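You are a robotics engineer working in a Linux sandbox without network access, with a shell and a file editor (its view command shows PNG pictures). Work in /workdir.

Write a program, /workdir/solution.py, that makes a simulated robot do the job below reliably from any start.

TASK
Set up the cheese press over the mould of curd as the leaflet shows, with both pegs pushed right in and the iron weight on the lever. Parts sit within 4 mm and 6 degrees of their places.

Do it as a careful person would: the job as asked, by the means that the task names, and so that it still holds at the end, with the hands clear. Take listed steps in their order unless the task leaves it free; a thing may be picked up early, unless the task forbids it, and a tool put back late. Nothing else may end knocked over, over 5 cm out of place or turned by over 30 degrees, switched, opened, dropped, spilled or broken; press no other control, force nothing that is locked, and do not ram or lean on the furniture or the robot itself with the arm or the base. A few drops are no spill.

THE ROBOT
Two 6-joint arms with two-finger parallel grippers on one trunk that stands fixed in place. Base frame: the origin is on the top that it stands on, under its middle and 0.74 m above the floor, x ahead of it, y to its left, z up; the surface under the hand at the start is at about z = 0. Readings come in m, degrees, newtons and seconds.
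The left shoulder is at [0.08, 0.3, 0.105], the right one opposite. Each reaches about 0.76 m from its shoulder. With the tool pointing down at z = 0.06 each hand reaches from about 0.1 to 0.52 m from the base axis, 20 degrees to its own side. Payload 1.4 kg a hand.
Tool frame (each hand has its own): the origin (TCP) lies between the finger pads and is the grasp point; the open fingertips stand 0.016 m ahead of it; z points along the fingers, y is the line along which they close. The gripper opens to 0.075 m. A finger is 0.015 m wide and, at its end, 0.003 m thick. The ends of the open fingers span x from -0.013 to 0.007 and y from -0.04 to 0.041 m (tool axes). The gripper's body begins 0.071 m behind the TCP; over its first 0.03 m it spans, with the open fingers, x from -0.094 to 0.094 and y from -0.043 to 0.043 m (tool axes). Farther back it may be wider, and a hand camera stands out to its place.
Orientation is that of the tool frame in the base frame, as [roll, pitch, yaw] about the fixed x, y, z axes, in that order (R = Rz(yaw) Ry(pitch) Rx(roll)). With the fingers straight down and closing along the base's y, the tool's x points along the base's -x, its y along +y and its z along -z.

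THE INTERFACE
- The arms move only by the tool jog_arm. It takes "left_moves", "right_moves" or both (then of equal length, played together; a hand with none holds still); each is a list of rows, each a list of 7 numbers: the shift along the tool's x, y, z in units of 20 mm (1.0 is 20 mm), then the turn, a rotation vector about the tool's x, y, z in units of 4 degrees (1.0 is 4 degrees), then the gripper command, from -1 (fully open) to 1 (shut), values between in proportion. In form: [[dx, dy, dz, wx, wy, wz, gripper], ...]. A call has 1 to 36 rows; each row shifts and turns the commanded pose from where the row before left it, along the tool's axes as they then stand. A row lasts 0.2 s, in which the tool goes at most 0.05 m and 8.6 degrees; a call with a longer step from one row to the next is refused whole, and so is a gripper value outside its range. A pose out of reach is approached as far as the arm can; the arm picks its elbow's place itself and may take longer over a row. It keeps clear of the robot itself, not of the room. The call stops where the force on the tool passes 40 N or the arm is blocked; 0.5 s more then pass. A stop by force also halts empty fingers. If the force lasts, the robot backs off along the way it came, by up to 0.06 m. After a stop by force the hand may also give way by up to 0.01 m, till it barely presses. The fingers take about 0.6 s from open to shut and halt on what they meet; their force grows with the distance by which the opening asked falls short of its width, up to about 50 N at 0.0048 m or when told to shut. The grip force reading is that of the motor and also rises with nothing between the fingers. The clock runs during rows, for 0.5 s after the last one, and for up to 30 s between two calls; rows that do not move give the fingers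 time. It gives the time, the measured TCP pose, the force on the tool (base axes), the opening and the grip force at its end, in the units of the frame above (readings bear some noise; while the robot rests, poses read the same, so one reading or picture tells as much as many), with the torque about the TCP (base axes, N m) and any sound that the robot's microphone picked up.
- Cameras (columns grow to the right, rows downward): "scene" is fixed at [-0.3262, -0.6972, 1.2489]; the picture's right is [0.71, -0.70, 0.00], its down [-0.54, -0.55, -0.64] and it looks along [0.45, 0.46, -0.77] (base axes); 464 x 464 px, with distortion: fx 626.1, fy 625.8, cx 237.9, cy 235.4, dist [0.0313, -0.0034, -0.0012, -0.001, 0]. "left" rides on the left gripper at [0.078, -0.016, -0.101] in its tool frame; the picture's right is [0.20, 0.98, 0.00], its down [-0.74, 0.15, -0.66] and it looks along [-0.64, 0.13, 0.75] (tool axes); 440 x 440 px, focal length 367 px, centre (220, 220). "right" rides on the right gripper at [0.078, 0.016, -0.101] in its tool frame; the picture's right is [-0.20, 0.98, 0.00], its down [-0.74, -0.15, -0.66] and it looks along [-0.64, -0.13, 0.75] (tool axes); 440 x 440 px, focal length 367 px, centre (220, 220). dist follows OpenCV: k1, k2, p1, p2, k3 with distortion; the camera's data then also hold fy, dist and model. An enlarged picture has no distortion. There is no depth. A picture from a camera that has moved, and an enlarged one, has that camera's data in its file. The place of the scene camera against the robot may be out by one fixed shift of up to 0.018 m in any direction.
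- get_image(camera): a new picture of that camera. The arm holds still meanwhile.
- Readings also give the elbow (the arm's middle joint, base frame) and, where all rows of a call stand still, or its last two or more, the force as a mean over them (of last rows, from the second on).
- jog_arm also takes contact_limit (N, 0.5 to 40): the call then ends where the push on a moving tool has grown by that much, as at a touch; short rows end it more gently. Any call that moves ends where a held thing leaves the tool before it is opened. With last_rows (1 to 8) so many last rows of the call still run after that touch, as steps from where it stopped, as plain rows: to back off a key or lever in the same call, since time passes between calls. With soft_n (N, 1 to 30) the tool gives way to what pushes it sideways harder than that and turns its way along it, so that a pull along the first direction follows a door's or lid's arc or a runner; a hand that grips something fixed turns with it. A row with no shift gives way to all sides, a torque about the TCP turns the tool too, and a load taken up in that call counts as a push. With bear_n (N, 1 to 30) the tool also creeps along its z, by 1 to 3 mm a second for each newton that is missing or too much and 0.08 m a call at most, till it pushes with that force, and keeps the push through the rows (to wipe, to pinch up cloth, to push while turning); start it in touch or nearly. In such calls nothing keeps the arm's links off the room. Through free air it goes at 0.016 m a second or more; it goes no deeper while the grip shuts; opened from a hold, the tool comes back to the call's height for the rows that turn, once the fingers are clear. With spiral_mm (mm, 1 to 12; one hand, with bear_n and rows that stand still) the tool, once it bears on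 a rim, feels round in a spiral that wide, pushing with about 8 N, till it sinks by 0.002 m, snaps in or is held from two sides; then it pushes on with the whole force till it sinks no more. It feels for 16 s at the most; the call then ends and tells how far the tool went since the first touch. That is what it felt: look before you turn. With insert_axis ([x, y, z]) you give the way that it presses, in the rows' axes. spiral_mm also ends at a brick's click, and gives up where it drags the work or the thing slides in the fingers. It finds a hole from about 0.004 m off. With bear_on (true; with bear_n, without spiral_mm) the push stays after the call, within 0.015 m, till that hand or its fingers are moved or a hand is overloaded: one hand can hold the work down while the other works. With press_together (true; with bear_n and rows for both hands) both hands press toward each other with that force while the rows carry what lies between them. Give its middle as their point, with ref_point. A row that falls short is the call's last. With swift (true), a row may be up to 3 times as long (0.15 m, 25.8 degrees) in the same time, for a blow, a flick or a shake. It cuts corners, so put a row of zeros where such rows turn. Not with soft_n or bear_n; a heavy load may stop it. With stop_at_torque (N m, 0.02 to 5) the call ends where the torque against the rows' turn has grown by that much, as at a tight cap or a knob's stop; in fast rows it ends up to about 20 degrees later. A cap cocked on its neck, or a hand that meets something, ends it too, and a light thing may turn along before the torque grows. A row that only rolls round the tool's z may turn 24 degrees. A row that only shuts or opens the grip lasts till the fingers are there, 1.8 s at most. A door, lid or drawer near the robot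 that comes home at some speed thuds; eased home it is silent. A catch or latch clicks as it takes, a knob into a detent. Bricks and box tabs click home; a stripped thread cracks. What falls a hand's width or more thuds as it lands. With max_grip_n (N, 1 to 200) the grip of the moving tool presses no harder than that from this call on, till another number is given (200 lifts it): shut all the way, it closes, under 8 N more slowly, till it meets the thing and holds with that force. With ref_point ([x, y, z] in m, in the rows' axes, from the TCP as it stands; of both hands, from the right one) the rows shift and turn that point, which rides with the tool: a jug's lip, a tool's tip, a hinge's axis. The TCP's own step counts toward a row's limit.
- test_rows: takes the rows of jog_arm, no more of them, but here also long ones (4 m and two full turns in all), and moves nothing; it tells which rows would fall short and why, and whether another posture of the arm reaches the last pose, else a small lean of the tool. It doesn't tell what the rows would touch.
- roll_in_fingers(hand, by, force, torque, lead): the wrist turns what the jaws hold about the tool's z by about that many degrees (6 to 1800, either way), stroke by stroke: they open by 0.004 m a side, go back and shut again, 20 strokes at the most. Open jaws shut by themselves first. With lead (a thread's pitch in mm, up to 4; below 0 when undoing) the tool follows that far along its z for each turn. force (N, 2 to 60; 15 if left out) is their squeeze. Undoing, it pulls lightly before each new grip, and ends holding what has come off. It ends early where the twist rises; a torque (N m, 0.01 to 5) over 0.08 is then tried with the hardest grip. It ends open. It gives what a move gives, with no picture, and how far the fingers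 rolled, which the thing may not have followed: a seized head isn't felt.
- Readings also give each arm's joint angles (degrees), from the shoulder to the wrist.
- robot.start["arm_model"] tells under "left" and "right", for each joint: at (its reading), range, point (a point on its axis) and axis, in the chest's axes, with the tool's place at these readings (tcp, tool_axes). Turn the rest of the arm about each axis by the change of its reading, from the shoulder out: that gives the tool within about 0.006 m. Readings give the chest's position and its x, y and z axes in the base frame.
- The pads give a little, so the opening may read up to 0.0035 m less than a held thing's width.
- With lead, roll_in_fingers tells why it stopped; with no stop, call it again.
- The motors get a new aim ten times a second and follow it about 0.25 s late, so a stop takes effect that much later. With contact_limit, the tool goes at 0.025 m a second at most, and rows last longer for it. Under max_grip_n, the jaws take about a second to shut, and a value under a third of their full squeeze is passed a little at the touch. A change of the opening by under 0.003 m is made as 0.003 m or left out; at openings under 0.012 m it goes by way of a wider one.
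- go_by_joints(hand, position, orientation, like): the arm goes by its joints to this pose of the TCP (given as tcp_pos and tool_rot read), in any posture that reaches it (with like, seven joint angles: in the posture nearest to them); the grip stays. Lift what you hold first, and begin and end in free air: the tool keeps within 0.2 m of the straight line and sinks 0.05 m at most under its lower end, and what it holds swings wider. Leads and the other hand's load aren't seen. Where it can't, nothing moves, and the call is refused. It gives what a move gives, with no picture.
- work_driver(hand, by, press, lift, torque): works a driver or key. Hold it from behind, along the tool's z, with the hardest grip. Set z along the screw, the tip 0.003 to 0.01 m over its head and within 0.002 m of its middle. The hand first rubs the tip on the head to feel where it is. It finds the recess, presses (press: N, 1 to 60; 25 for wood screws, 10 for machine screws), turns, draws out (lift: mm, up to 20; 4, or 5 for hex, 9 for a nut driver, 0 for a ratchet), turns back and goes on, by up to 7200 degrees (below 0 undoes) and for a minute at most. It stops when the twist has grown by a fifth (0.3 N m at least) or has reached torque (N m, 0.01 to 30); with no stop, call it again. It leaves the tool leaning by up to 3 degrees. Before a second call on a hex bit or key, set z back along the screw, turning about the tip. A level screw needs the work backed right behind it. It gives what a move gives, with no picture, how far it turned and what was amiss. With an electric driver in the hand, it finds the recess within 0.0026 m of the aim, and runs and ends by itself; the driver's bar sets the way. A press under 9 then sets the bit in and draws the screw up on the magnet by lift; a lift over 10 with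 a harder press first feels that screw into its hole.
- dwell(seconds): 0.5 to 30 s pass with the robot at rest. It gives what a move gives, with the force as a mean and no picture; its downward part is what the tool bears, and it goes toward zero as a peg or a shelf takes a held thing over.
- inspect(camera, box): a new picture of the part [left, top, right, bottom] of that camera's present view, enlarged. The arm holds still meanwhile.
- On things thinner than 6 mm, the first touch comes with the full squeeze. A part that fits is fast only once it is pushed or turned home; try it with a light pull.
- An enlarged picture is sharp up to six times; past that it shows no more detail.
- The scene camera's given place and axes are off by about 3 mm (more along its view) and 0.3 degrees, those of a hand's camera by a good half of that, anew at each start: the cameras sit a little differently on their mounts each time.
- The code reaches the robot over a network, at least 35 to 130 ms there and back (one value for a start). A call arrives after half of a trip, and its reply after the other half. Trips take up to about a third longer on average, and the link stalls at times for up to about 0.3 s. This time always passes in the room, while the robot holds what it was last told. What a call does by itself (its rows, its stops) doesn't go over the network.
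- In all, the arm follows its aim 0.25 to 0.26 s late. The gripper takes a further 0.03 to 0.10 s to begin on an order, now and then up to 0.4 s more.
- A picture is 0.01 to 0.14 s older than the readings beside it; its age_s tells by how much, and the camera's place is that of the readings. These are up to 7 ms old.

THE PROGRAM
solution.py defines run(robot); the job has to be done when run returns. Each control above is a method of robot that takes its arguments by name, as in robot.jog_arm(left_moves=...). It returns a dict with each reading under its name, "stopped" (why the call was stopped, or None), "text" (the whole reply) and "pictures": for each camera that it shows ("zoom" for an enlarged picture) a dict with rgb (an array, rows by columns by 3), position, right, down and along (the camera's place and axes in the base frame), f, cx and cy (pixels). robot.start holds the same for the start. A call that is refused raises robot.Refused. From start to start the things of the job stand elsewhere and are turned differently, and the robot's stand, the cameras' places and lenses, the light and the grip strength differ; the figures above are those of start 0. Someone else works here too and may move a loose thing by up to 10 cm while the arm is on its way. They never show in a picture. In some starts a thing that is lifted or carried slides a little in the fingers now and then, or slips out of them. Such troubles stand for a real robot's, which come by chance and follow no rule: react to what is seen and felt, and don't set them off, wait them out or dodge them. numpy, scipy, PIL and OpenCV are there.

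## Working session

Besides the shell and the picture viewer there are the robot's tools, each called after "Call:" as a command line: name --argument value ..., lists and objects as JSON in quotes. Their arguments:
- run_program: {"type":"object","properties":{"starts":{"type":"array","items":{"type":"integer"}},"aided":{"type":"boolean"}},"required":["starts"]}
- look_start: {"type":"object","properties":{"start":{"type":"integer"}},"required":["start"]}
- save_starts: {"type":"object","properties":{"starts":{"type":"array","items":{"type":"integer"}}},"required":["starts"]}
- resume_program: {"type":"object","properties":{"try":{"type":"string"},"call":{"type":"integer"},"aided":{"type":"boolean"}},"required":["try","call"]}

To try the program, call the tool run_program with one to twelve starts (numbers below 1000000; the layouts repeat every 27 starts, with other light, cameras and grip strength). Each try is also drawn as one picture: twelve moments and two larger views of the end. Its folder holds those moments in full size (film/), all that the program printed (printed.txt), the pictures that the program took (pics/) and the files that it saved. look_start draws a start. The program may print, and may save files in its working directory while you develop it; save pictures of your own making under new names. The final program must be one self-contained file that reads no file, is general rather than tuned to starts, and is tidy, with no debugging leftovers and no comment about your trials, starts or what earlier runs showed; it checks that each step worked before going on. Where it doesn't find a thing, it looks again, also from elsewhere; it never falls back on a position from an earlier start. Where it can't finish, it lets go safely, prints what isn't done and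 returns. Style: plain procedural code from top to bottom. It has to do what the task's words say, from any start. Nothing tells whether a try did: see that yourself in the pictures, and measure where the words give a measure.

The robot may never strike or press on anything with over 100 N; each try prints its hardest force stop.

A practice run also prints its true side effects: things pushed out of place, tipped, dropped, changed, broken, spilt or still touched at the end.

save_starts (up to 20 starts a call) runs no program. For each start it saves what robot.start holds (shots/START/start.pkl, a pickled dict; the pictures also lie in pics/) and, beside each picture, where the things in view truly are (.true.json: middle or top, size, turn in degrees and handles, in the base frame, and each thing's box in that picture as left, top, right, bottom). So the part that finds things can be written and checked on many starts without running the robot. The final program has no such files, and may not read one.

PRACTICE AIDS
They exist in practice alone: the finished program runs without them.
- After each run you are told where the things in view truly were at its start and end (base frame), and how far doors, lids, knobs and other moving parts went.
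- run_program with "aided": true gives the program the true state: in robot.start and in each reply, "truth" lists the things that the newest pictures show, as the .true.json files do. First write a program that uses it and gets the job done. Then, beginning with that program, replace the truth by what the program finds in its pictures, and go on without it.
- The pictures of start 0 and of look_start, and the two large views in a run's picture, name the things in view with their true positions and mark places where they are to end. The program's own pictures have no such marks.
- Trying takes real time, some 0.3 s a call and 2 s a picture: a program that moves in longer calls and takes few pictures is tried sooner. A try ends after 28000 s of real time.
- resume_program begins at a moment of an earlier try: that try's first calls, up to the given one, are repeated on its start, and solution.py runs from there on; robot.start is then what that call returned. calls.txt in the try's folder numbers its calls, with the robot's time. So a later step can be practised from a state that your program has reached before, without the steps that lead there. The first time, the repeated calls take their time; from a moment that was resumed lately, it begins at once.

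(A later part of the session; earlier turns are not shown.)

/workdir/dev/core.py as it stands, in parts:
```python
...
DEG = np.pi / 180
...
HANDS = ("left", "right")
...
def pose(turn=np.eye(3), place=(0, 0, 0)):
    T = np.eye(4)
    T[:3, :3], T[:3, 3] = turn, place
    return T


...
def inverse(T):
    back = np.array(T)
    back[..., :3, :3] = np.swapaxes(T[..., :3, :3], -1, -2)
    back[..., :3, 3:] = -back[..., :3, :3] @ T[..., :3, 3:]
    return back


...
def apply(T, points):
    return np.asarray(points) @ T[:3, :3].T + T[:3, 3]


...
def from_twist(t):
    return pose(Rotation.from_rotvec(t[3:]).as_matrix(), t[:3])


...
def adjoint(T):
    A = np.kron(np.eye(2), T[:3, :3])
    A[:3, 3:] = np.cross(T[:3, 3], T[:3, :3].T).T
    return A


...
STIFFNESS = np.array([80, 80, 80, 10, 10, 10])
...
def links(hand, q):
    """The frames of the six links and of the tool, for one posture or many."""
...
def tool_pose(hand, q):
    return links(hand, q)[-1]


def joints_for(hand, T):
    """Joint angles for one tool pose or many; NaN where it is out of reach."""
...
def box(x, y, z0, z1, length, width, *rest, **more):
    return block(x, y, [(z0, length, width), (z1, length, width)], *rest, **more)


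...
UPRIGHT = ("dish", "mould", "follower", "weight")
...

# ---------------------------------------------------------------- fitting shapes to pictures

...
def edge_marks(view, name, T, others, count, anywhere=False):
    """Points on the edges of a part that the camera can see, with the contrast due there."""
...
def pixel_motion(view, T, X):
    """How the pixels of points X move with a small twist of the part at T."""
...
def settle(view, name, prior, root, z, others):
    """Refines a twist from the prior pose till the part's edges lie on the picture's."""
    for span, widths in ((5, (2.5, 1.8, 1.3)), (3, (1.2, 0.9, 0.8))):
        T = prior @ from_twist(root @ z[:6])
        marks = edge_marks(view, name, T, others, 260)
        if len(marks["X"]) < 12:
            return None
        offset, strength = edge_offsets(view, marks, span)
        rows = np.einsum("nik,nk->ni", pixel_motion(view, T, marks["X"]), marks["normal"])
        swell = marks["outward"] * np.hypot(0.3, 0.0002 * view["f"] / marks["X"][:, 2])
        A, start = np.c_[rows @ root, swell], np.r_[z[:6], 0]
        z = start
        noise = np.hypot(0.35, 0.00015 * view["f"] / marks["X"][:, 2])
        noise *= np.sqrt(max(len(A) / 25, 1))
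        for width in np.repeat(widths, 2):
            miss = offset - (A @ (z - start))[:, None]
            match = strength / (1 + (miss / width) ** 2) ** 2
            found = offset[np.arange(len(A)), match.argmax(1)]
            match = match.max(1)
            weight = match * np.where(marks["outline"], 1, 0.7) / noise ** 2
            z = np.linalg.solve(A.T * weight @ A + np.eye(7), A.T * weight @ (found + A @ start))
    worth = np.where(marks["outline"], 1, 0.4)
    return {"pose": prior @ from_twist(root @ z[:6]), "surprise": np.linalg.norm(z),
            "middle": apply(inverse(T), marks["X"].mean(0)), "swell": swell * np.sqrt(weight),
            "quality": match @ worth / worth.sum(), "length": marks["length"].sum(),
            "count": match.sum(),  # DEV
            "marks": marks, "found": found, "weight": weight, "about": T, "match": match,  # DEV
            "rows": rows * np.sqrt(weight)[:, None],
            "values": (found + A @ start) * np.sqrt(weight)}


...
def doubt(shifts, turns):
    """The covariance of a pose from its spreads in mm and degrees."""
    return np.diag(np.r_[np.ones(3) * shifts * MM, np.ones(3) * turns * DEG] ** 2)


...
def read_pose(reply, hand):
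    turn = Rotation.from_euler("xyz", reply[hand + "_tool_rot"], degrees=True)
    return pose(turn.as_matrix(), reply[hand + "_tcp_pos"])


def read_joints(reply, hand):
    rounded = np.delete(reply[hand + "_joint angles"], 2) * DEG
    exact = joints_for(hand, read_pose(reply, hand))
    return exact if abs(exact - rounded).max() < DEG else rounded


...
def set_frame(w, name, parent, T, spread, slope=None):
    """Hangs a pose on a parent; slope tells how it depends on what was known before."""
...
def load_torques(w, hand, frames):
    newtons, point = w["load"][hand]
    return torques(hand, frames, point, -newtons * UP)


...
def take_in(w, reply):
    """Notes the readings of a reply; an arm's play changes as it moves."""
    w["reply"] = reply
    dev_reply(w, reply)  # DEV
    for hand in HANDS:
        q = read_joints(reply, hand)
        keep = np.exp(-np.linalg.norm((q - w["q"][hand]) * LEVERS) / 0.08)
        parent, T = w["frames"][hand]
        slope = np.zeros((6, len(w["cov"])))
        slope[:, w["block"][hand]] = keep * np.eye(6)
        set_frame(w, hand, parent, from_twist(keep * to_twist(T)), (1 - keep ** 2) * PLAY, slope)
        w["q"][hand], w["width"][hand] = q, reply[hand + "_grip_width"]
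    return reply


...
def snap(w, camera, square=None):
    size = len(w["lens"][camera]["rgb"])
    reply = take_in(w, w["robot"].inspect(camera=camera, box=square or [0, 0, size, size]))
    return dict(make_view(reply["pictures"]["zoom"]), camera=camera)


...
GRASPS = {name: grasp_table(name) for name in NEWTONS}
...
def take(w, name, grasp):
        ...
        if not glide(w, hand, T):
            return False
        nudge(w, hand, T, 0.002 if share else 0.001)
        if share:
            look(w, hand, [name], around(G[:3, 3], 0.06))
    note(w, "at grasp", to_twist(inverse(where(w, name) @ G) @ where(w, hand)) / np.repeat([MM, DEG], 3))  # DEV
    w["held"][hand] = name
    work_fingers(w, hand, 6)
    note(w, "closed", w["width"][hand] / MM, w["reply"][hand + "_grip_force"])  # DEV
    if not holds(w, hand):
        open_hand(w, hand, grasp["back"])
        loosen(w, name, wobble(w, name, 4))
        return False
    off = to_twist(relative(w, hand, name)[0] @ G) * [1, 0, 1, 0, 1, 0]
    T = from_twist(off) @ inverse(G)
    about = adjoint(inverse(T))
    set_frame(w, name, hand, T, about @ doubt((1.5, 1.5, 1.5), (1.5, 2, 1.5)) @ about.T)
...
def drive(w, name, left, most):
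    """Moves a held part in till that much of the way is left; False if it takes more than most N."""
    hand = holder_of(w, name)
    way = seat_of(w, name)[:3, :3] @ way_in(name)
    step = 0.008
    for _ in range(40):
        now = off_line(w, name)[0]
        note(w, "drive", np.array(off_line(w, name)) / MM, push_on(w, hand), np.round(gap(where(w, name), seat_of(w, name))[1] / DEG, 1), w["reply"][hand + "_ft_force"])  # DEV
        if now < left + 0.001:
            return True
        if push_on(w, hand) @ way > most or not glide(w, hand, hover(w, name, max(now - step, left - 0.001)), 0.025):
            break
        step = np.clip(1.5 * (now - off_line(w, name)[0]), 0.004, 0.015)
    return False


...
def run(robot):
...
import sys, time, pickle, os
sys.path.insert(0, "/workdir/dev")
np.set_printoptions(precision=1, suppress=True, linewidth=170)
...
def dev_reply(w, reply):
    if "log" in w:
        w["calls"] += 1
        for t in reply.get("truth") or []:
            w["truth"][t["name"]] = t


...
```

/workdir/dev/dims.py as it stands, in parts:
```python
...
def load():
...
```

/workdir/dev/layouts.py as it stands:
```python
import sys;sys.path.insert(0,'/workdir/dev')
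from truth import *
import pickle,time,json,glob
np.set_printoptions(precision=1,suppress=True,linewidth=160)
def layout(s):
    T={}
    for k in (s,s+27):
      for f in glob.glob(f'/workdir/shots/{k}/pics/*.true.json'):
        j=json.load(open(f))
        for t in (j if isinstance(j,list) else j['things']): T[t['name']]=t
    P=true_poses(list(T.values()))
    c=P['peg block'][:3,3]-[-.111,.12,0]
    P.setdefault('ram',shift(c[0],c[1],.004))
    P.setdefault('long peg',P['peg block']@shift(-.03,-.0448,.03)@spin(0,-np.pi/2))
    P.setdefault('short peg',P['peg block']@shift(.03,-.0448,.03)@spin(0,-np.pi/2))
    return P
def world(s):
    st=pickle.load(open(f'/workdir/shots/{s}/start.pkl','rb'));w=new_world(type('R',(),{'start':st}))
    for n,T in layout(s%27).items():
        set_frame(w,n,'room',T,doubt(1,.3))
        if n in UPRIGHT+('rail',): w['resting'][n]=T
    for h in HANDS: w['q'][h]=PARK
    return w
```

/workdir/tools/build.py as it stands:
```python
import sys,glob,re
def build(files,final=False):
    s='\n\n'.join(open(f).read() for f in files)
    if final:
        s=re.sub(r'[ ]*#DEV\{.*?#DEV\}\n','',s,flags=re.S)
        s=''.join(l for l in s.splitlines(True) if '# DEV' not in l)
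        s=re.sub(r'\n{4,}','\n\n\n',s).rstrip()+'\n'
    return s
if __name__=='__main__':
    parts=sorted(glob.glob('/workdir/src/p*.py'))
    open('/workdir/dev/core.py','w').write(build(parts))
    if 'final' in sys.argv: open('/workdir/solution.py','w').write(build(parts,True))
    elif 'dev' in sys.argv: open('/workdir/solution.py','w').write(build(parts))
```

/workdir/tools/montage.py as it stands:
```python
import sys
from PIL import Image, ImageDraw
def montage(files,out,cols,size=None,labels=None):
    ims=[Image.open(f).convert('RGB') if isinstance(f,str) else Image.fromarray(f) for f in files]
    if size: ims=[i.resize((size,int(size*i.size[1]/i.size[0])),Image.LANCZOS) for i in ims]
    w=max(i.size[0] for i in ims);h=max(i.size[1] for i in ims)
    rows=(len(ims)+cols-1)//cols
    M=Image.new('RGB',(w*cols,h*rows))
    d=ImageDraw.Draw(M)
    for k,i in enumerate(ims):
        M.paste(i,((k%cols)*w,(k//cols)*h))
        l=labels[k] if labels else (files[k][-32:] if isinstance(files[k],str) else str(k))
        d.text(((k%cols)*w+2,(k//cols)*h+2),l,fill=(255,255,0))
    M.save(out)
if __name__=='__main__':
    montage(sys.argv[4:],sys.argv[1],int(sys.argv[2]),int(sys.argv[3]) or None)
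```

```bash
cd /workdir && export OMP_NUM_THREADS=1 OPENBLAS_NUM_THREADS=1 && python3 - <<'E'
s=open('src/p5_belief.py').read()
s=s.replace('''    reply = take_in(w, w["robot"].inspect(camera=camera, box=square or [0, 0, size, size]))
''','''    reply = w["robot"].inspect(camera=camera, box=square or [0, 0, size, size])
    dev_reply(w, reply)  # DEV
''')
open('src/p5_belief.py','w').write(s)
E
cat > dev/mock.py <<'E'
"""Kinematic stand-in for the robot: checks logic and planning without the simulator."""
import sys,os;sys.path.insert(0,'/workdir/dev')
import core
from layouts import *
W={}
class Mock:
    class Refused(Exception): pass
    def __init__(s,k):
        s.start=pickle.load(open(f'/workdir/shots/{k}/start.pkl','rb'));s.k=k
        s.cmd={h:read_pose(s.start,h) for h in HANDS};s.t=0;s.n=0
    def reply(s):
        w=W['w'];r={'stopped':None,'clock':s.t,'text':''}
        for h in HANDS:
            q=joints_for(h,s.cmd[h]);assert not np.isnan(q).any()
            q0=q
            for _ in range(3): q=q0+load_torques(w,h,links(h,q))/STIFFNESS
            T=tool_pose(h,q)
            r[h+'_tcp_pos']=T[:3,3];r[h+'_tool_rot']=Rotation.from_matrix(T[:3,:3]).as_euler('xyz',degrees=True)
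            r[h+'_joint angles']=np.insert(q/DEG,2,0);r[h+'_grip_force']=0.;r[h+'_ft_force']=[0,0,0]
            r[h+'_grip_width']=GRASPS[w['held'][h]]['width'][w['grasp'][h]['row']]-.001 if w['held'][h] else w['opening'][h]
        return r
    def jog_arm(s,**k):
        for h in HANDS:
            rows=k.get(h+'_moves',[]);assert len(rows)<=36
            for r in rows:
                t=np.array(r[:6])*np.repeat([.02,4*DEG],3)
                assert np.linalg.norm(t[:3])<=.05 and np.linalg.norm(t[3:])<=8.6*DEG and -1<=r[6]<=1,r
                s.cmd[h]=s.cmd[h]@from_twist(t)
            s.t+=.2*len(rows)
        s.t+=.6
        return s.reply()
    def test_rows(s,**k): return {}
    def inspect(s,camera,box):
        p=dict(s.start['pictures'][camera]);z=len(p['rgb'])/(box[2]-box[0]);s.n+=1
        p.update(f=p['f']*z,cx=(p['cx']-box[0])*z,cy=(p['cy']-box[1])*z)
        return {'pictures':{'zoom':p}}
def fake_view(p): return {'f':p['f'],'size':len(p['rgb']),'centre':np.array([p['cx'],p['cy']])}
def fake_fit(view,name,T,spread,others,rng):
    m=edge_marks(view,name,T,others,100)
    if len(m['X'])<12: return None
    rows=np.einsum('nik,nk->ni',pixel_motion(view,T,m['X']),m['normal'])
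    k=0.8/np.hypot(.35,.00015*view['f']/m['X'][:,2])/np.sqrt(max(len(rows)/25,1))
    return {'pose':T,'surprise':0,'middle':apply(inverse(T),m['X'].mean(0)),'swell':m['outward']*np.hypot(.3,.0002*view['f']/m['X'][:,2])*k,'quality':.9,'length':m['length'].sum(),'rows':rows*k[:,None],'values':np.zeros(len(rows))}
def begin(w):
    W['w']=w;w['log'],w['truth'],w['calls']=open('/tmp/mock%d.txt'%w['robot'].k,'w'),{},0
    for n,T in layout(w['robot'].k%27).items():
        A=adjoint(pose(T[:3,:3].T));set_frame(w,n,'room',T,A@doubt((3,3,.7),(.2,.2,2))@A.T)
        if n in UPRIGHT+('rail',): w['resting'][n]=T
core.make_view=fake_view;core.fit_part=fake_fit;core.dev_fit=lambda *a:0;core.dev_begin=begin;core.dev_end=lambda w:0
if __name__=='__main__':
    for k in map(int,sys.argv[1:]):
        r=Mock(k);t=time.time();core.run(r);print(k,'sim %.0f s, %d pictures, %d calls, cpu %.0f s'%(r.t,r.n,W['w']['calls'],time.time()-t),flush=True)
E
python3 tools/build.py dev && python3 dev/mock.py 14; grep -v "path\|arrived\|drive \|lift" /tmp/mock14.txt | cut -c1-150 | head -120
```

```text
14 sim 868 s, 225 pictures, 567 calls, cpu 59 s
   8.4     4 watch left ['base'] 18 5.2 [3.3 3.3 3.4]
  13.8     4 watch left ['base'] 12 5.2 [3.  3.2 3.3]
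  20.6     5 watch right ['base'] 0 5.2 []
  20.6     5 watch right ['base'] 0 5.2 []
  20.6     5 ROUTE dish 2.0
  20.6     5 TAKE dish right [ 14.3 -48.1  21.4] [ 0.2  0.  -1. ] 0
  36.8     6 at grasp [ 0.6  0.2  0.7 -0.1  0.2 -0.1]
  38.6     6 closed 3.0 0.0
  44.4     6 ROUTE dish 4.0
  44.4     6 PUT IN dish right [ 0.   0.2 -1. ] [ -0.1   8.8 110.8  60.   79.8  91.9]
  69.4    10 line up dish [32.2  2.2] 0.36
  69.4    11 watch left ['base', 'dish'] 40 0.36 [0.4 0.4 0.4]
  79.0    12 line up dish [12.  0.] 0.57
  82.2    12 driven [-5.6  0.8]
  87.6    12 RESULT dish [-0.8 -0.3 -5.6 -0.2  0.2 -0.1]
  87.6    12 ROUTE mould 2.0
  87.6    12 TAKE mould left [  6.8 -39.6  65.4] [ 0.5 -0.4 -0.8] 0
 103.8    12 at grasp [ 0.  0. -0.  0.  0. -0.]
 105.6    12 closed 4.0 0.0
 111.4    12 ROUTE mould 4.0
 111.4    12 PUT IN mould left [ 0.3 -0.6 -0.8] [60.  46.  48.7 45.3 88.7 -1.5]
 118.6    13 line up mould [33.2  3. ] 0.96
 118.6    13 watch right ['dish', 'mould'] 2 0.96 [0.5 0.5]
 124.4    13 line up mould [19.1  0.2] 0.62
 124.4    13 watch right ['dish', 'mould'] 2 0.62 [0.5 0.5]
 132.0    13 line up mould [18.7  0.5] 0.28
 138.6    14 driven [-7.5  1.6]
 144.0    14 RESULT mould [-1.7 -0.1 -7.5 -0.   0.5 -0.1]
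 144.0    14 ROUTE follower 2.0
 144.0    14 TAKE follower right [-1.3 -5.  32.6] [ 0.1  0.3 -0.9] 0
 165.2    14 at grasp [ 0. -0. -0.  0.  0.  0.]
 167.0    14 closed 28.4 0.0
 172.8    14 ROUTE follower 4.0
 172.8    14 PUT IN follower right [ 0.3  0.2 -0.9] [ 13.4 -10.3 114.1  58.5  79.8 -27.9]
 181.8    15 line up follower [49.7  0.8] 0.35
 181.8    16 watch left ['mould', 'follower'] 40 0.35 [0.4 0.4 0.4]
 191.0    16 line up follower [29.  0.] 0.62
 191.0    17 watch left ['mould', 'follower'] 40 0.62 [0.5 0.5 0.5]
 202.4    17 line up follower [29.  0.] 0.25
 207.4    17 driven [-6.3  0.3]
 212.8    17 RESULT follower [-0.3 -0.  -6.3 -0.3  0.2  0.1]
 212.8    18 ROUTE drilled post 2.0
 212.8    18 TAKE drilled post left [ -4.8   0.  128.5] [-0.7 -0.7 -0.3] 0
 233.2    18 at grasp [-0. -0. -0. -0. -0.  0.]
 235.0    18 closed 34.5 0.0
 240.8    18 ROUTE drilled post 4.0
 240.8    18 PUT IN drilled post left [-0.  -0.9 -0.3] [ 49.4  17.5 104.9  -6.1  50.5 -17.5]
 246.6    18 line up drilled post [53.  1.] 0.76
 246.6    19 watch right ['base', 'drilled post'] 18 0.76 [0.6 0.6 0.6]
 253.2    19 line up drilled post [35.  0.] 0.67
 253.2    20 watch right ['base', 'drilled post'] 25 0.67 [0.5 0.5 0.5]
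 261.4    21 line up drilled post [35.  0.] 0.25
 266.4    21 driven [-5.5  0.9]
 271.8    21 RESULT drilled post [-0.1 -0.9 -5.5  0.  -0.  -0.3]
 271.8    21 ROUTE plain post 1.8
 271.8    21 TAKE plain post right [  0.    5.  172.3] [ 0.7 -0.4 -0.6] 0
 294.8    22 at grasp [ 0.  0. -0. -0.  0.  0.]
 296.6    22 closed 22.7 0.0
 300.8    22 ROUTE plain post 3.6
 300.8    22 PUT IN plain post right [ 0.8 -0.  -0.6] [  0.2 -40.  127.8  42.3  91.7   1.4]
 307.8    22 line up plain post [52.   3.4] 3.81
 307.8    23 watch left ['base', 'plain post'] 3 3.81 [1.8 1.9 2.2]
 320.2    24 line up plain post [35.1  0.1] 0.82
 320.2    24 watch left ['base', 'plain post'] 5 0.82 [0.7 0.8 0.8]
 323.6    24 line up plain post [34.8  0.4] 0.6
 331.6    25 driven [-6.5  3.5]
 337.0    25 RESULT plain post [ 3.1 -1.6 -6.5 -0.4 -0.5 -0.3]
 337.0    25 ROUTE long peg 1.57
 337.0    25 TAKE long peg right [  0.7  -2.7 -21.1] [ 0.8  0.2 -0.6] 0
 360.8    27 at grasp [-0. -0. -0.  0. -0. -0.]
 362.6    27 closed 16.8 0.0
 370.8    27 ROUTE long peg 3.14
 370.8    27 PUT IN long peg right [ 0.8 -0.  -0.6] [ 61.7 -24.6 153.   23.8 133.4  52.4]
 398.6    31 line up long peg [104.9   2.7] 0.88
 398.6    32 watch left ['base', 'long peg'] 38 0.88 [0.6 0.6 0.6]
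 406.8    32 line up long peg [86.  0.] 0.87
 406.8    33 watch left ['base', 'long peg'] 38 0.87 [0.6 0.6 0.7]
 413.0    33 line up long peg [86.   0.1] 0.28
 423.8    33 driven [-5.1  1. ]
 429.2    33 RESULT long peg [-0.4  0.5  5.1 -0.3 -0.1  0.1]
 429.2    35 ROUTE rail 0.53
 429.2    35 TAKE rail right [-28.   0.  19.] [-0.  0. -1.] 0
 452.8    36 at grasp [-0.2  0.1  0.4 -0.3 -0.2  0.1]
 454.6    36 closed 47.0 0.0
 460.4    36 PASS ON rail right [ 390.2 -158.2  339.3] True
 471.8    36 TAKE rail left [-61.4   0.    8.7] [ 0.3 -0.9 -0.3] 0
 481.4    36 at grasp [0. 0. 0. 0. 0. 0.]
 483.2    36 closed 47.0 0.0
 489.8    36 ROUTE rail 2.71
 489.8    36 PUT IN rail left [-0.  -1.  -0.2] [ 49.9  17.9 108.1 -22.7  49.   -8.8]
 500.6    37 line up rail [109.2   2.8] 0.48
 500.6    37 watch right ['plain post', 'rail'] 4 0.48 [0.4 0.4 0.4]
 507.4    37 line up rail [95.  0.] 0.67
 507.4    37 watch right ['plain post', 'rail'] 12 0.67 [0.4 0.5 0.5]
 513.8    38 line up rail [94.9  0.1] 0.38
 523.6    38 driven [-8.5  1.3]
 529.0    38 RESULT rail [-0.8  0.5 -8.5 -0.6  0.3  0.4]
 529.0    38 ROUTE ram 2.0
 529.0    38 TAKE ram right [-0.  -4.1 68.9] [ 0.9 -0.  -0.5] 0
 548.6    38 at grasp [-0.  0.  0.  0. -0. -0.]
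 550.4    38 closed 17.0 0.0
 556.6    38 ROUTE ram 4.0
 556.6    38 PUT IN ram right [ 0.9 -0.  -0.5] [ 29.4 -41.6 132.   34.1 115.8  17. ]
 571.4    39 line up ram [68.9  0.4] 1.63
 571.4    40 watch left ['rail', 'ram'] 40 1.63 [1.1 1.1 1.2]
 579.2    40 line up ram [48.8  0.2] 0.83
 579.2    41 watch left ['rail', 'ram'] 40 0.83 [0.7 0.7 0.7]
 582.8    41 line up ram [49.4  0. ] 0.58
 590.4    41 driven [-6.2  0.2]
 595.8    42 RESULT ram [ 0.2 -0.1 -6.2 -0.1 -0.2  0.3]
 595.8    42 ROUTE lever 0.48
 595.8    42 TAKE lever left [-66.5   0.   23.8] [ 0.  -0.8 -0.6] 0
 617.0    43 at grasp [ 0. -0. -0. -0. -0.  0.]
 618.8    43 closed 11.0 0.0
 624.6    43 PASS ON lever left [286.9  -5.1 258.8] True
 635.2    43 TAKE lever right [52.  -6.  22.2] [ 0.4  0.9 -0.3] 0
 644.8    43 at grasp [-0.  0.  0. -0. -0.  0.]
 646.6    43 closed 20.7 0.0
 653.2    43 ROUTE lever 2.0
 653.2    43 PUT IN lever right [ 1. -0. -0.] [-43.9 -63.7 164.8 -11.1  47.7  90. ]
```

Call:
run_program --starts '[14,22]' --aided true

```text
start 14: the program ran to its end; ended at 115 s after 69 calls; force stops 0; side effects: none; picture: runs/014_start14/film.png
truly, at the start (base frame, m): cheese press base middle [0.314, -0.283, 0.027], turned -92.0 degrees; whey dish middle [0.057, -0.121, 0.009], turned -12.0 degrees; cheese mould middle [0.332, 0.012, 0.036], turned 143.0 degrees; round follower middle [0.169, 0.009, 0.019], turned -2.0 degrees; drilled post middle [0.171, -0.232, 0.119], turned -134.0 degrees; plain post middle [0.554, -0.494, 0.119], turned 62.0 degrees; guide rail middle [0.245, -0.657, 0.008], turned -27.0 degrees; square ram middle [0.408, -0.65, 0.047], turned -90.0 degrees; press lever middle [0.438, -0.25, 0.038], turned -90.0 degrees; iron weight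 middle [0.374, 0.138, 0.017], turned -69.0 degrees; long peg middle [0.282, -0.5, 0.03], turned -90.0 degrees; short peg middle [0.261, -0.56, 0.031], turned -90.0 degrees; leaflet middle [0.595, -0.038, 0.133], turned -87.0 degrees
truly, at the end (base frame, m): cheese press base middle [0.314, -0.283, 0.027], turned -92.0 degrees; whey dish middle [0.057, -0.121, 0.009], turned -12.0 degrees; cheese mould middle [0.332, 0.012, 0.036], turned 143.0 degrees; round follower middle [0.169, 0.009, 0.019], turned -2.0 degrees; drilled post middle [0.171, -0.232, 0.119], turned -134.0 degrees; plain post middle [0.554, -0.494, 0.119], turned 62.0 degrees; guide rail middle [0.245, -0.657, 0.008], turned -27.0 degrees; square ram middle [0.408, -0.65, 0.047], turned -90.0 degrees; press lever middle [0.438, -0.25, 0.038], turned -90.0 degrees; iron weight middle [0.374, 0.138, 0.017], turned -69.0 degrees; long peg middle [0.282, -0.5, 0.03], turned -90.0 degrees; short peg middle [0.261, -0.56, 0.031], turned -90.0 degrees
Not done: dish

start 22: the program ran to its end; ended at 322 s after 283 calls; force stops 0; side effects: ch pivot post is still touched; picture: runs/014_start22/film.png
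truly, at the start (base frame, m): cheese press base middle [0.304, 0.287, 0.027], turned -91.0 degrees; whey dish middle [0.114, 0.445, 0.009], turned 161.0 degrees; cheese mould middle [0.45, 0.491, 0.036], turned -117.0 degrees; round follower middle [0.105, 0.619, 0.019], turned 89.0 degrees; drilled post middle [0.226, 0.042, 0.119], turned -50.0 degrees; plain post middle [0.577, 0.034, 0.119], turned 58.0 degrees; guide rail middle [0.169, -0.11, 0.008], turned 142.0 degrees; square ram middle [0.458, -0.15, 0.047], turned -90.0 degrees; press lever middle [0.488, 0.25, 0.038], turned -90.0 degrees; iron weight middle [0.477, 0.614, 0.017], turned -8.0 degrees; long peg middle [0.332, 0.0, 0.03], turned -90.0 degrees; leaflet middle [0.644, 0.496, 0.133], turned -89.0 degrees
truly, at the end (base frame, m): cheese press base middle [0.304, 0.287, 0.027], turned -91.0 degrees; whey dish middle [0.305, 0.343, 0.055], turned -169.0 degrees; cheese mould middle [0.312, 0.343, 0.086], turned -116.0 degrees; round follower middle [0.312, 0.344, 0.117], turned -1.0 degrees; drilled post middle [0.31, -0.393, 0.393], turned -111.0 degrees; plain post middle [0.577, 0.034, 0.119], turned 58.0 degrees; guide rail middle [0.169, -0.11, 0.008], turned 142.0 degrees; square ram middle [0.458, -0.15, 0.047], turned -90.0 degrees; press lever middle [0.488, 0.25, 0.038], turned -90.0 degrees; iron weight middle [0.477, 0.614, 0.017], turned -8.0 degrees; leaflet middle [0.644, 0.496, 0.133], turned -89.0 degrees
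Not done: drilled post
```

```bash
cd /workdir && grep -v "  fit " runs/014_start14/log.txt | cut -c1-170 | head -50; echo; grep -v "  fit [0-9]" runs/014_start22/log.txt | cut -c1-170 | head -190
```

```text
   0.0     8 path left 0.04 2
   8.1     8 arrived left [ 0.4 -0.  -0.  -0.3  0.1  0.2]
   8.1     8 path right 0.04 2
  12.5     8 arrived right [ 0.5  0.1 -0.1 -0.4  0.1  0.3]
  12.5     9 watch left ['base'] 22 5.2 [3.2 3.3 3.3]
  12.5     9 path left 0.04 2
  20.2     9 arrived left [ 0.2 -0.2 -0.1 -0.1  0.3  0.2]
  20.2    10 watch left ['base'] 17 5.2 [3.  3.  3.1]
  20.2    10 path left 0.04 2
  22.6    10 arrived left [-0.2  0.1  0.5 -0.6  0.1  0.1]
  22.6    10 path left 0.04 2
  28.3    10 arrived left [-0.1  0.  -0.4  0.5 -0.1  0.1]
  28.3    10 watch right ['base'] 0 5.2 []
  28.3    10 watch right ['base'] 0 5.2 []
  28.3    11 ROUTE dish 2.0
  28.3    11 TAKE dish right [ 12.7 -48.6  21.5] [ 0.3  0.  -0.9] 0
  28.3    12 path right 0.04 8
  49.3    12 arrived right [-0.7  0.2 -0.4  0.3 -0.  -0.4]
  49.3    13 SEEK dish
  49.3    13 ROUTE dish 2.0
  49.3    13 TAKE dish right [ 35.7 -35.3  21.5] [-0.3 -0.2 -0.9] 0
  49.3    18 path right 0.04 None
  49.3    21 path right 0.02 4
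  72.2    21 arrived right [-0.2 -0.   0.4 -0.2 -0.2 -0.1]
  72.2    22 SEEK dish
  72.2    22 ROUTE dish 2.0
  72.2    22 TAKE dish right [50.2 -1.4 21.4] [-0.  -0.2 -1. ] 0
  72.2    22 path right 0.04 2
  76.0    22 arrived right [ 0.3 -0.4  0.1 -0.1  0.  -0.1]
  76.0    22 SEEK dish
  76.0    23 ROUTE dish 2.0
  76.0    23 TAKE dish right [50.2 -1.4 21.4] [-0.  -0.2 -1. ] 0
  76.0    23 path right 0.04 2
  78.2    23 arrived right [ 0.2 -0.4 -0.6  0.4  0.2 -0. ]
  78.2    23 SEEK dish
  78.2    23 ROUTE dish 2.0
  78.2    23 TAKE dish right [50.2 -1.4 21.4] [-0.  -0.2 -1. ] 0
  78.2    23 path right 0.04 2
  80.5    23 arrived right [ 0.  -0.2 -0.5  0.4  0.  -0.2]
  80.5    24 SEEK dish
  80.5    24 ROUTE dish 2.0
  80.5    24 TAKE dish right [ 12.7 -48.6  21.5] [ 0.3  0.  -0.9] 0
  80.5    27 path right 0.04 8
  95.6    27 arrived right [-0.1  0.7 -0.1 -0.4  0.5  0.4]
  95.6    28 SEEK dish
  95.6    28 ROUTE dish 2.0
  95.6    28 TAKE dish right [ 14.3 -48.1  21.4] [ 0.2  0.  -1. ] 0
  95.6    28 path right 0.04 2
  98.4    28 arrived right [ 0.1  0.   0.2  0.2 -0.1  0. ]
  98.4    28 SEEK dish

   0.0     8 path left 0.04 2
   7.9     8 arrived left [ 0.7 -0.   0.2 -0.4  0.5  0.4]
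   7.9     8 path right 0.04 2
  12.1     8 arrived right [-0.4  0.3 -0.3 -0.1 -0.7 -0. ]
  12.1     8    fit BAD 7 scene follower q0.37 s2.1 n1113 
  12.1     9 watch left ['base'] 0 5.2 []
  12.1     9 watch left ['base'] 0 5.2 []
  12.1     9 watch right ['base'] 40 5.2 [3.2 3.3 3.3]
  12.1    10 path right 0.04 2
  19.1    10 arrived right [ 0.4 -0.1 -0.   0.4  0.3 -0.1]
  19.1    10 watch right ['base'] 40 5.2 [3.1 3.1 3.1]
  19.1    10 path right 0.04 2
  22.1    10 arrived right [ 0.1 -0.2  0.1  0.   0.2  0. ]
  22.1    11 path right 0.04 2
  28.0    11 arrived right [-0.7  0.1 -0.3 -0.4 -0.6 -0.2]
  28.0    11 ROUTE dish 2.0
  28.0    11 TAKE dish left [-50.2   1.4  21.4] [-0.1 -0.2 -1. ] 0
  28.0    11 path left 0.04 2
  32.7    11 arrived left [-0.3  0.1  0.2  0.  -0.2  0.1]
  41.7    11 at grasp [ 0.9  0.3  1.2 -0.5  0.3 -0.2]
  43.7    11 closed 4.1 51.0
  46.8    11 lift [ 0.9 -0.4 -0.  -0.   0.2  0.1] [0.3 1.4 5.7] 4.1
  48.6    11 lift [-0.5  0.4 -0.5  0.  -0.2 -0.2] [0.1 1.2 5. ] 4.1
  48.6    12 ROUTE dish 4.0
  48.6    12 PUT IN dish left [ 0.  -0.2 -1. ] [-23.8   7.  112.6  60.8  81.6  76.8]
  48.6    12 path left 0.04 4
  55.1    12 arrived left [-0.  -0.1 -0.2  0.1 -0.3 -0.1]
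  55.1    12 line up dish [32.8  6.1] 0.41
  55.1    13 watch right ['base', 'dish'] 34 0.41 [0.4 0.4 0.4]
  55.1    13 path right 0.04 2
  64.1    13 arrived right [ 0.4  0.6  0.7  0.2 -0.   0.1]
  68.7    14 line up dish [10.9  1.7] 0.48
  72.4    14 line up dish [11.2  1. ] 0.42
  73.7    15 line up dish [12.2  0.4] 0.39
  73.7    15 drive [12.2  0.4] [-0.8  1.8  4.3] 0.2 [-0.1, 0.3, -2.7]
  75.2    15 drive [4.6 0.9] [ 0.2  0.3 -0.5] 0.1 [-0.1, -0.4, -0.2]
  76.4    15 drive [-0.1  0.3] [ 0.6 -0.5 -2. ] 0.1 [0.0, -0.5, -0.3]
  76.4    15 drive [0.2 0.5] [ 0.6 -0.5 -2. ] 0.1 [0.0, -0.5, -0.3]
  77.9    15 drive [-0.6  0.6] [ 1.5 -1.2 -4.4] 0.1 [-0.6, 0.7, 5.6]
  78.9    15 drive [-0.6  0. ] [ 2.  -1.2 -5.8] 0.1 [-0.6, 1.1, 7.4]
  79.8    15 drive [-1.1  0.4] [ 2.6 -1.5 -7.6] 0.1 [0.5, 2.2, 12.2]
  79.8    16 driven [-0.4  0.3]
  85.9    16 RESULT dish [-0.1 -0.4  0.  -0.2 -0.   0. ]
  85.9    16 TRUTH base [304. 287.   0.] -91.0 believed [304.2 287.   -0.3]
  85.9    16 TRUTH dish [-56.   0.  55.] -169.0 0 [0.046, 0.064] believed [-55.1  -0.4  55. ]
  85.9    17 ROUTE mould 2.0
  85.9    17 TAKE mould left [37.7 13.9 65.4] [ 0.6  0.  -0.8] 0
  85.9    17 path right 0.04 2
  94.7    17 arrived right [-0.2 -0.1 -0.3  0.3 -0.4 -0.3]
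  94.7    17 path left 0.04 3
 100.2    17 arrived left [-0.3 -0.4  0.6 -0.4 -0.1 -0.3]
 107.4    17 at grasp [-0.8  0.3  0.  -0.  -0.2  0.1]
 109.4    17 closed 4.4 51.2
 112.5    18 lift [-0.8 -1.   0.1  0.1  0.2  0. ] [-2.3 -0.7  3.3] 4.4
 114.2    18 lift [-0.3 -0.1  0.9 -0.   0.2 -0.1] [-2.8 -0.7  4. ] 4.4
 114.2    18 ROUTE mould 4.0
 114.2    18 PUT IN mould left [ 0.7 -0.  -0.8] [ -0.5 -37.8 137.8  37.1  89.7  -5.1]
 114.2    18 path left 0.04 3
 122.3    18 arrived left [ 0.2 -0.3  0.1 -0.6  0.1 -0.1]
 122.3    18 line up mould [37.9  2.8] 0.59
 122.3    19 watch right ['dish', 'mould'] 14 0.59 [0.5 0.5 0.5]
 122.3    19 path right 0.04 2
 129.8    19 arrived right [ 0.2 -0.1  0.2 -0.3  0.4  0.1]
 134.6    20 line up mould [17.4  0.2] 0.66
 134.6    20 watch right ['dish', 'mould'] 7 0.66 [0.6 0.6 0.6]
 134.6    20 path right 0.04 3
 141.8    20 arrived right [ 0.1 -0.2 -0.  -0.2  0.2  0. ]
 141.8    21    fit BAD 100 right dish q0.36 s0.4 n594 
 145.7    21 line up mould [19.1  0.7] 0.51
 145.7    21 drive [19.1  0.7] [-2.2  0.3  2.9] 0.3 [0.5, -0.6, -4.8]
 147.2    21 drive [10.1  2. ] [ 1.   0.1 -1. ] 0.2 [1.5, -0.3, -2.0]
 148.4    21 drive [3.5 0.5] [ 1.8 -0.  -2.3] 0.2 [0.8, -0.4, -2.4]
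 148.4    21 drive [3.9 0.8] [ 1.8 -0.  -2.3] 0.2 [0.8, -0.4, -2.4]
 149.8    21 drive [1.4 6.2] [ 2.2  0.  -4.2] 1.5 [-0.6, 0.3, 2.4]
 151.0    21 drive [1.2 6.2] [ 1.5 -0.3 -5. ] 1.6 [-0.3, -1.3, 2.7]
 152.2    21 drive [0.7 5.7] [ 0.8 -0.3 -5.5] 1.4 [-0.5, -1.4, 3.7]
 153.3    21 drive [0.9 5.6] [ 0.3  0.2 -6.1] 1.3 [-1.3, -0.2, 1.7]
 153.3    22 driven [1.9 6.7]
 159.3    23 RESULT mould [-0.7  6.1  0.   0.2  0.1 -0.1]
 159.3    23 TRUTH base [304. 287.   0.] -91.0 believed [304.2 287.1  -0.1]
 159.3    23 TRUTH dish [-56.   0.  55.] -169.0 0 [0.046, 0.064] believed [-55.2  -0.4  55.1]
 159.3    23 TRUTH mould [-56.1   6.   86. ] -116.0 0 [0.05, 0.122] believed [-55.6   6.   86. ]
 159.3    23 ROUTE follower 1.91
 159.3    23 TAKE follower left [-5.2  0.  32.6] [ 0.   0.3 -0.9] 0
 159.3    23 path right 0.04 2
 168.3    23 arrived right [-0.2 -0.3  0.5 -0.1 -0.2 -0. ]
 168.3    23 path left 0.04 3
 173.4    23 arrived left [-0.2  0.9 -0.8  0.5 -0.2 -0. ]
 177.5    24 at grasp [-0.8 -0.3  0.2  0.1 -0.3 -0. ]
 179.5    24 closed 28.6 51.3
 182.6    24 lift [-0.1  0.2 -0.5  0.1 -0.  -0. ] [ 0.1 -1.5  3.6] 28.6
 184.4    24 lift [-0.5  0.1  0.4  0.  -0.1 -0. ] [ 0.  -1.6  3.8] 28.6
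 184.4    24 ROUTE follower 3.2
 184.4    24 PUT IN follower left [ 0.3 -0.  -0.9] [ -9.5 -15.5 116.3  57.3  87.9 -14. ]
 184.4    24 path left 0.04 3
 192.1    24 arrived left [-0.1 -0.3 -0.2  0.2  0.1  0.1]
 192.1    24    fit BAD 137 left follower q0.34 s0.3 n1525 
 192.1    25    fit BAD 138 scene follower q0.14 s1.8 n561 
 192.1    25 line up follower [48.2  3. ] 1.28
 192.1    25 watch right ['mould', 'follower'] 31 1.28 [0.8 0.9 0.9]
 192.1    25 path right 0.04 2
 201.1    26 arrived right [ 0.4  0.5 -0.4  0.3  0.   0.3]
 201.1    26    fit BAD 140 right follower q0.42 s1.9 n412 
 201.1    26    fit BAD 141 right mould q0.26 s1.0 n1116 
 201.1    26    fit BAD 141 right follower q0.34 s1.5 n1524 
 205.8    26    fit BAD 146 right mould q0.32 s0.5 n1338 
 205.8    26    fit BAD 146 right follower q0.36 s1.6 n1494 
 205.8    26 line up follower [29.8  0.6] 1.63
 205.8    27 watch right ['mould', 'follower'] 30 1.63 [0.8 0.8 0.8]
 205.8    27 path right 0.04 2
 209.1    27 arrived right [-0.1  0.1  0.2 -0.4 -0.1 -0.4]
 209.1    28    fit BAD 148 right follower q0.45 s2.1 n525 
 209.1    28    fit BAD 149 right mould q0.37 s0.6 n1218 
 209.1    28    fit BAD 149 right follower q0.30 s2.2 n1692 
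 213.1    28    fit BAD 154 right mould q0.34 s0.9 n1224 
 213.1    28    fit BAD 154 right follower q0.30 s2.2 n1674 
 213.1    28 line up follower [28.9  0.9] 1.67
 213.1    29 watch right ['mould', 'follower'] 28 1.67 [0.9 0.9 0.9]
 213.1    29 path right 0.04 2
 216.3    29 arrived right [-0.  -1.4  1.  -1.3  0.4  0.8]
 216.3    30    fit BAD 156 right follower q0.44 s2.3 n432 
 216.3    30    fit BAD 157 right mould q0.36 s0.6 n1278 
 216.3    30    fit BAD 157 right follower q0.37 s2.1 n1650 
 220.4    30    fit BAD 162 right mould q0.30 s1.0 n1272 
 220.4    30    fit BAD 162 right follower q0.41 s2.1 n1650 
 220.4    30 line up follower [28.4  1. ] 1.69
 220.4    31 watch right ['mould', 'follower'] 25 1.69 [0.8 0.9 1.1]
 220.4    31 path right 0.04 2
 223.8    31 arrived right [ 0.2 -0.5 -0.3  1.   0.4 -0.3]
 223.8    31    fit BAD 164 right follower q0.34 s4.4 n420 
 223.8    31    fit BAD 165 right mould q0.35 s0.9 n1266 
 223.8    32    fit BAD 165 right follower q0.41 s1.8 n1300 
 227.8    32    fit BAD 170 right mould q0.34 s0.9 n1272 
 227.8    32    fit BAD 170 right follower q0.42 s1.7 n1287 
 227.8    32 line up follower [29.9  1. ] 1.7
 227.8    33 watch right ['mould', 'follower'] 28 1.7 [0.9 0.9 1. ]
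 227.8    33 path right 0.04 2
 230.7    33 arrived right [-0.1  0.8  0.1 -0.3 -0.1  0.2]
 230.7    33    fit BAD 172 right follower q0.24 s2.0 n411 
 230.7    33    fit BAD 173 right mould q0.30 s0.8 n1278 
 230.7    33    fit BAD 173 right follower q0.36 s1.9 n1596 
 234.8    33    fit BAD 178 right mould q0.32 s1.3 n1278 
 234.8    34    fit BAD 178 right follower q0.31 s2.0 n1608 
 234.8    34 drive [28.1  0.4] [-0.6 -0.4  1. ] 0.2 [-1.1, 0.4, -1.0]
 236.4    34 drive [20.8  0.7] [ 0.4 -0.  -0.1] 0.1 [1.2, -0.1, 0.9]
 237.5    34 drive [13.5  1.4] [0.5 0.1 0.2] 0.4 [0.8, -0.5, 0.4]
 237.5    34    fit BAD 181 right mould q0.35 s1.5 n1464 
 237.5    34    fit BAD 181 right follower q0.25 s3.1 n976 
 237.5    34 drive [13.5  1.4] [0.5 0.1 0.2] 0.4 [0.8, -0.5, 0.4]
 239.0    34 drive [4.4 1.1] [0.5 0.2 0.6] 0.5 [1.5, 0.8, 1.1]
 240.2    34 drive [0.8 1.1] [ 2.1  0.3 -3.9] 0.7 [-0.2, -0.5, 4.5]
 241.3    34 drive [0.4 1.3] [ 3.4  0.6 -8.2] 0.7 [-1.2, -0.6, 9.2]
 241.3    34    fit BAD 185 right mould q0.37 s2.1 n1612 
 241.3    34 driven [1.7 2.6]
 247.4    35    fit BAD 191 right mould q0.44 s1.1 n2257 slid 12
 247.4    35    fit BAD 191 right follower q0.40 s1.1 n1164 slid 12
 247.4    35 RESULT follower [-0.5  0.2 -0.1  0.   0.   0. ]
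 247.4    35 TRUTH base [304. 287.   0.] -91.0 believed [304.2 287.2  -0.1]
 247.4    35 TRUTH dish [-56.   0.  55.] -169.0 0 [0.046, 0.064] believed [-55.2  -0.5  55.1]
 247.4    35 TRUTH mould [-56.1   7.   86. ] -116.0 0 [0.05, 0.122] believed [-56.2   5.7  86.7]
 247.4    35 TRUTH follower [-57.1   7.  117. ] -1.0 0 [0.098, 0.136] believed [-56.9   5.6 117.5]
 247.4    36 ROUTE drilled post 0.69
 247.4    36 TAKE drilled post right [ -0.  -4. 127.] [ 0.8  0.7 -0. ] 2
 247.4    36 path left 0.04 2
 252.5    36 arrived left [ 0.1 -0.2  0.2 -0.3 -0.1  0.2]
 252.5    37 path right 0.04 5
 263.2    37 arrived right [ 0.1  0.7  0.3 -1.3  0.2 -0.3]
 263.2    37    fit BAD 196 right drilled post q0.45 s2.7 n1080 
 263.2    37    fit BAD 197 right drilled post q0.50 s1.3 n1494 slid 4
 263.2    37 SEEK drilled post
 263.2    38 ROUTE drilled post 0.53
 263.2    38 TAKE drilled post right [ -0.   -4.5 127.7] [ 0.8  0.6 -0.2] 0
 263.2    38 path right 0.04 3
 268.3    38 arrived right [ 0.2  0.  -0.5 -0.2  0.3 -0.2]
 274.8    38 at grasp [-2.5  0.1  0.8 -0.1 -0.1 -0.2]
 276.8    38 closed 29.6 50.5
 279.1    38 lift [ 1.  -0.7  0.4 -0.  -0.1  0. ] [-1.1 -1.4  0.2] 29.6
 280.9    38 lift [ 1.1  0.7  0.6 -0.1 -0.  -0.1] [-2.8 -3.3  0.9] 29.6
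 280.9    39 PASS ON drilled post right [444.   36.1 330.3] True
 280.9    39 GOAL not free right [nan nan nan nan nan nan]
 280.9    39 ROUTE drilled post 0.39
 280.9    39 PASS ON drilled post right [431.9  55.2 123.1] True
 280.9    39 path right 0.04 3
 292.0    39 arrived right [-0.3 -0.4  1.  -0.1 -0.7  0.4]
 294.3    39 TAKE drilled post left [  0.    5.  194.4] [ 0.4 -0.9 -0.3] 0
 294.3    39 path left 0.04 2
 298.8    39 arrived left [ 0.4  0.4 -0.6  0.3  0.4 -0.1]
 298.8    39    fit BAD 220 left drilled post q0.40 s2.0 n924 
 298.8    40    fit BAD 221 left drilled post q0.37 s1.7 n1668 
 298.8    40 SEEK drilled post
```

```bash
cd /workdir && grep "BAD" runs/014_start14/log.txt | head -5; ls runs/014_start14/fits | head -30 | tr '\n' ' '; F=runs/014_start22/fits; python3 tools/montage.py v/a.png 3 440 $F/0141.png $F/0149.png $F/0137.png $F/0197.png $F/0221.png $F/0100.png
```

```text
  12.5     9    fit BAD 6 scene follower q0.49 s2.4 n1158 slid 3
  49.3    13    fit BAD 21 right dish q0.33 s0.9 n2655 
  72.2    21    fit BAD 25 right dish q0.33 s1.9 n1143 
  72.2    22    fit BAD 26 right dish q0.31 s1.3 n1705 
  76.0    22    fit BAD 30 right dish q0.33 s0.7 n2250 
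0003.png 0004.png 0005.png 0006.png 0007.png 0008.png 0009.png 0011.png 0013.png 0020.png 0021.png 0025.png 0026.png 0029.png 0030.png 0033.png 0034.png 0037.png 0038.png 0042.png 0043.png 0046.png 0047.png 0050.png 0051.png 
```

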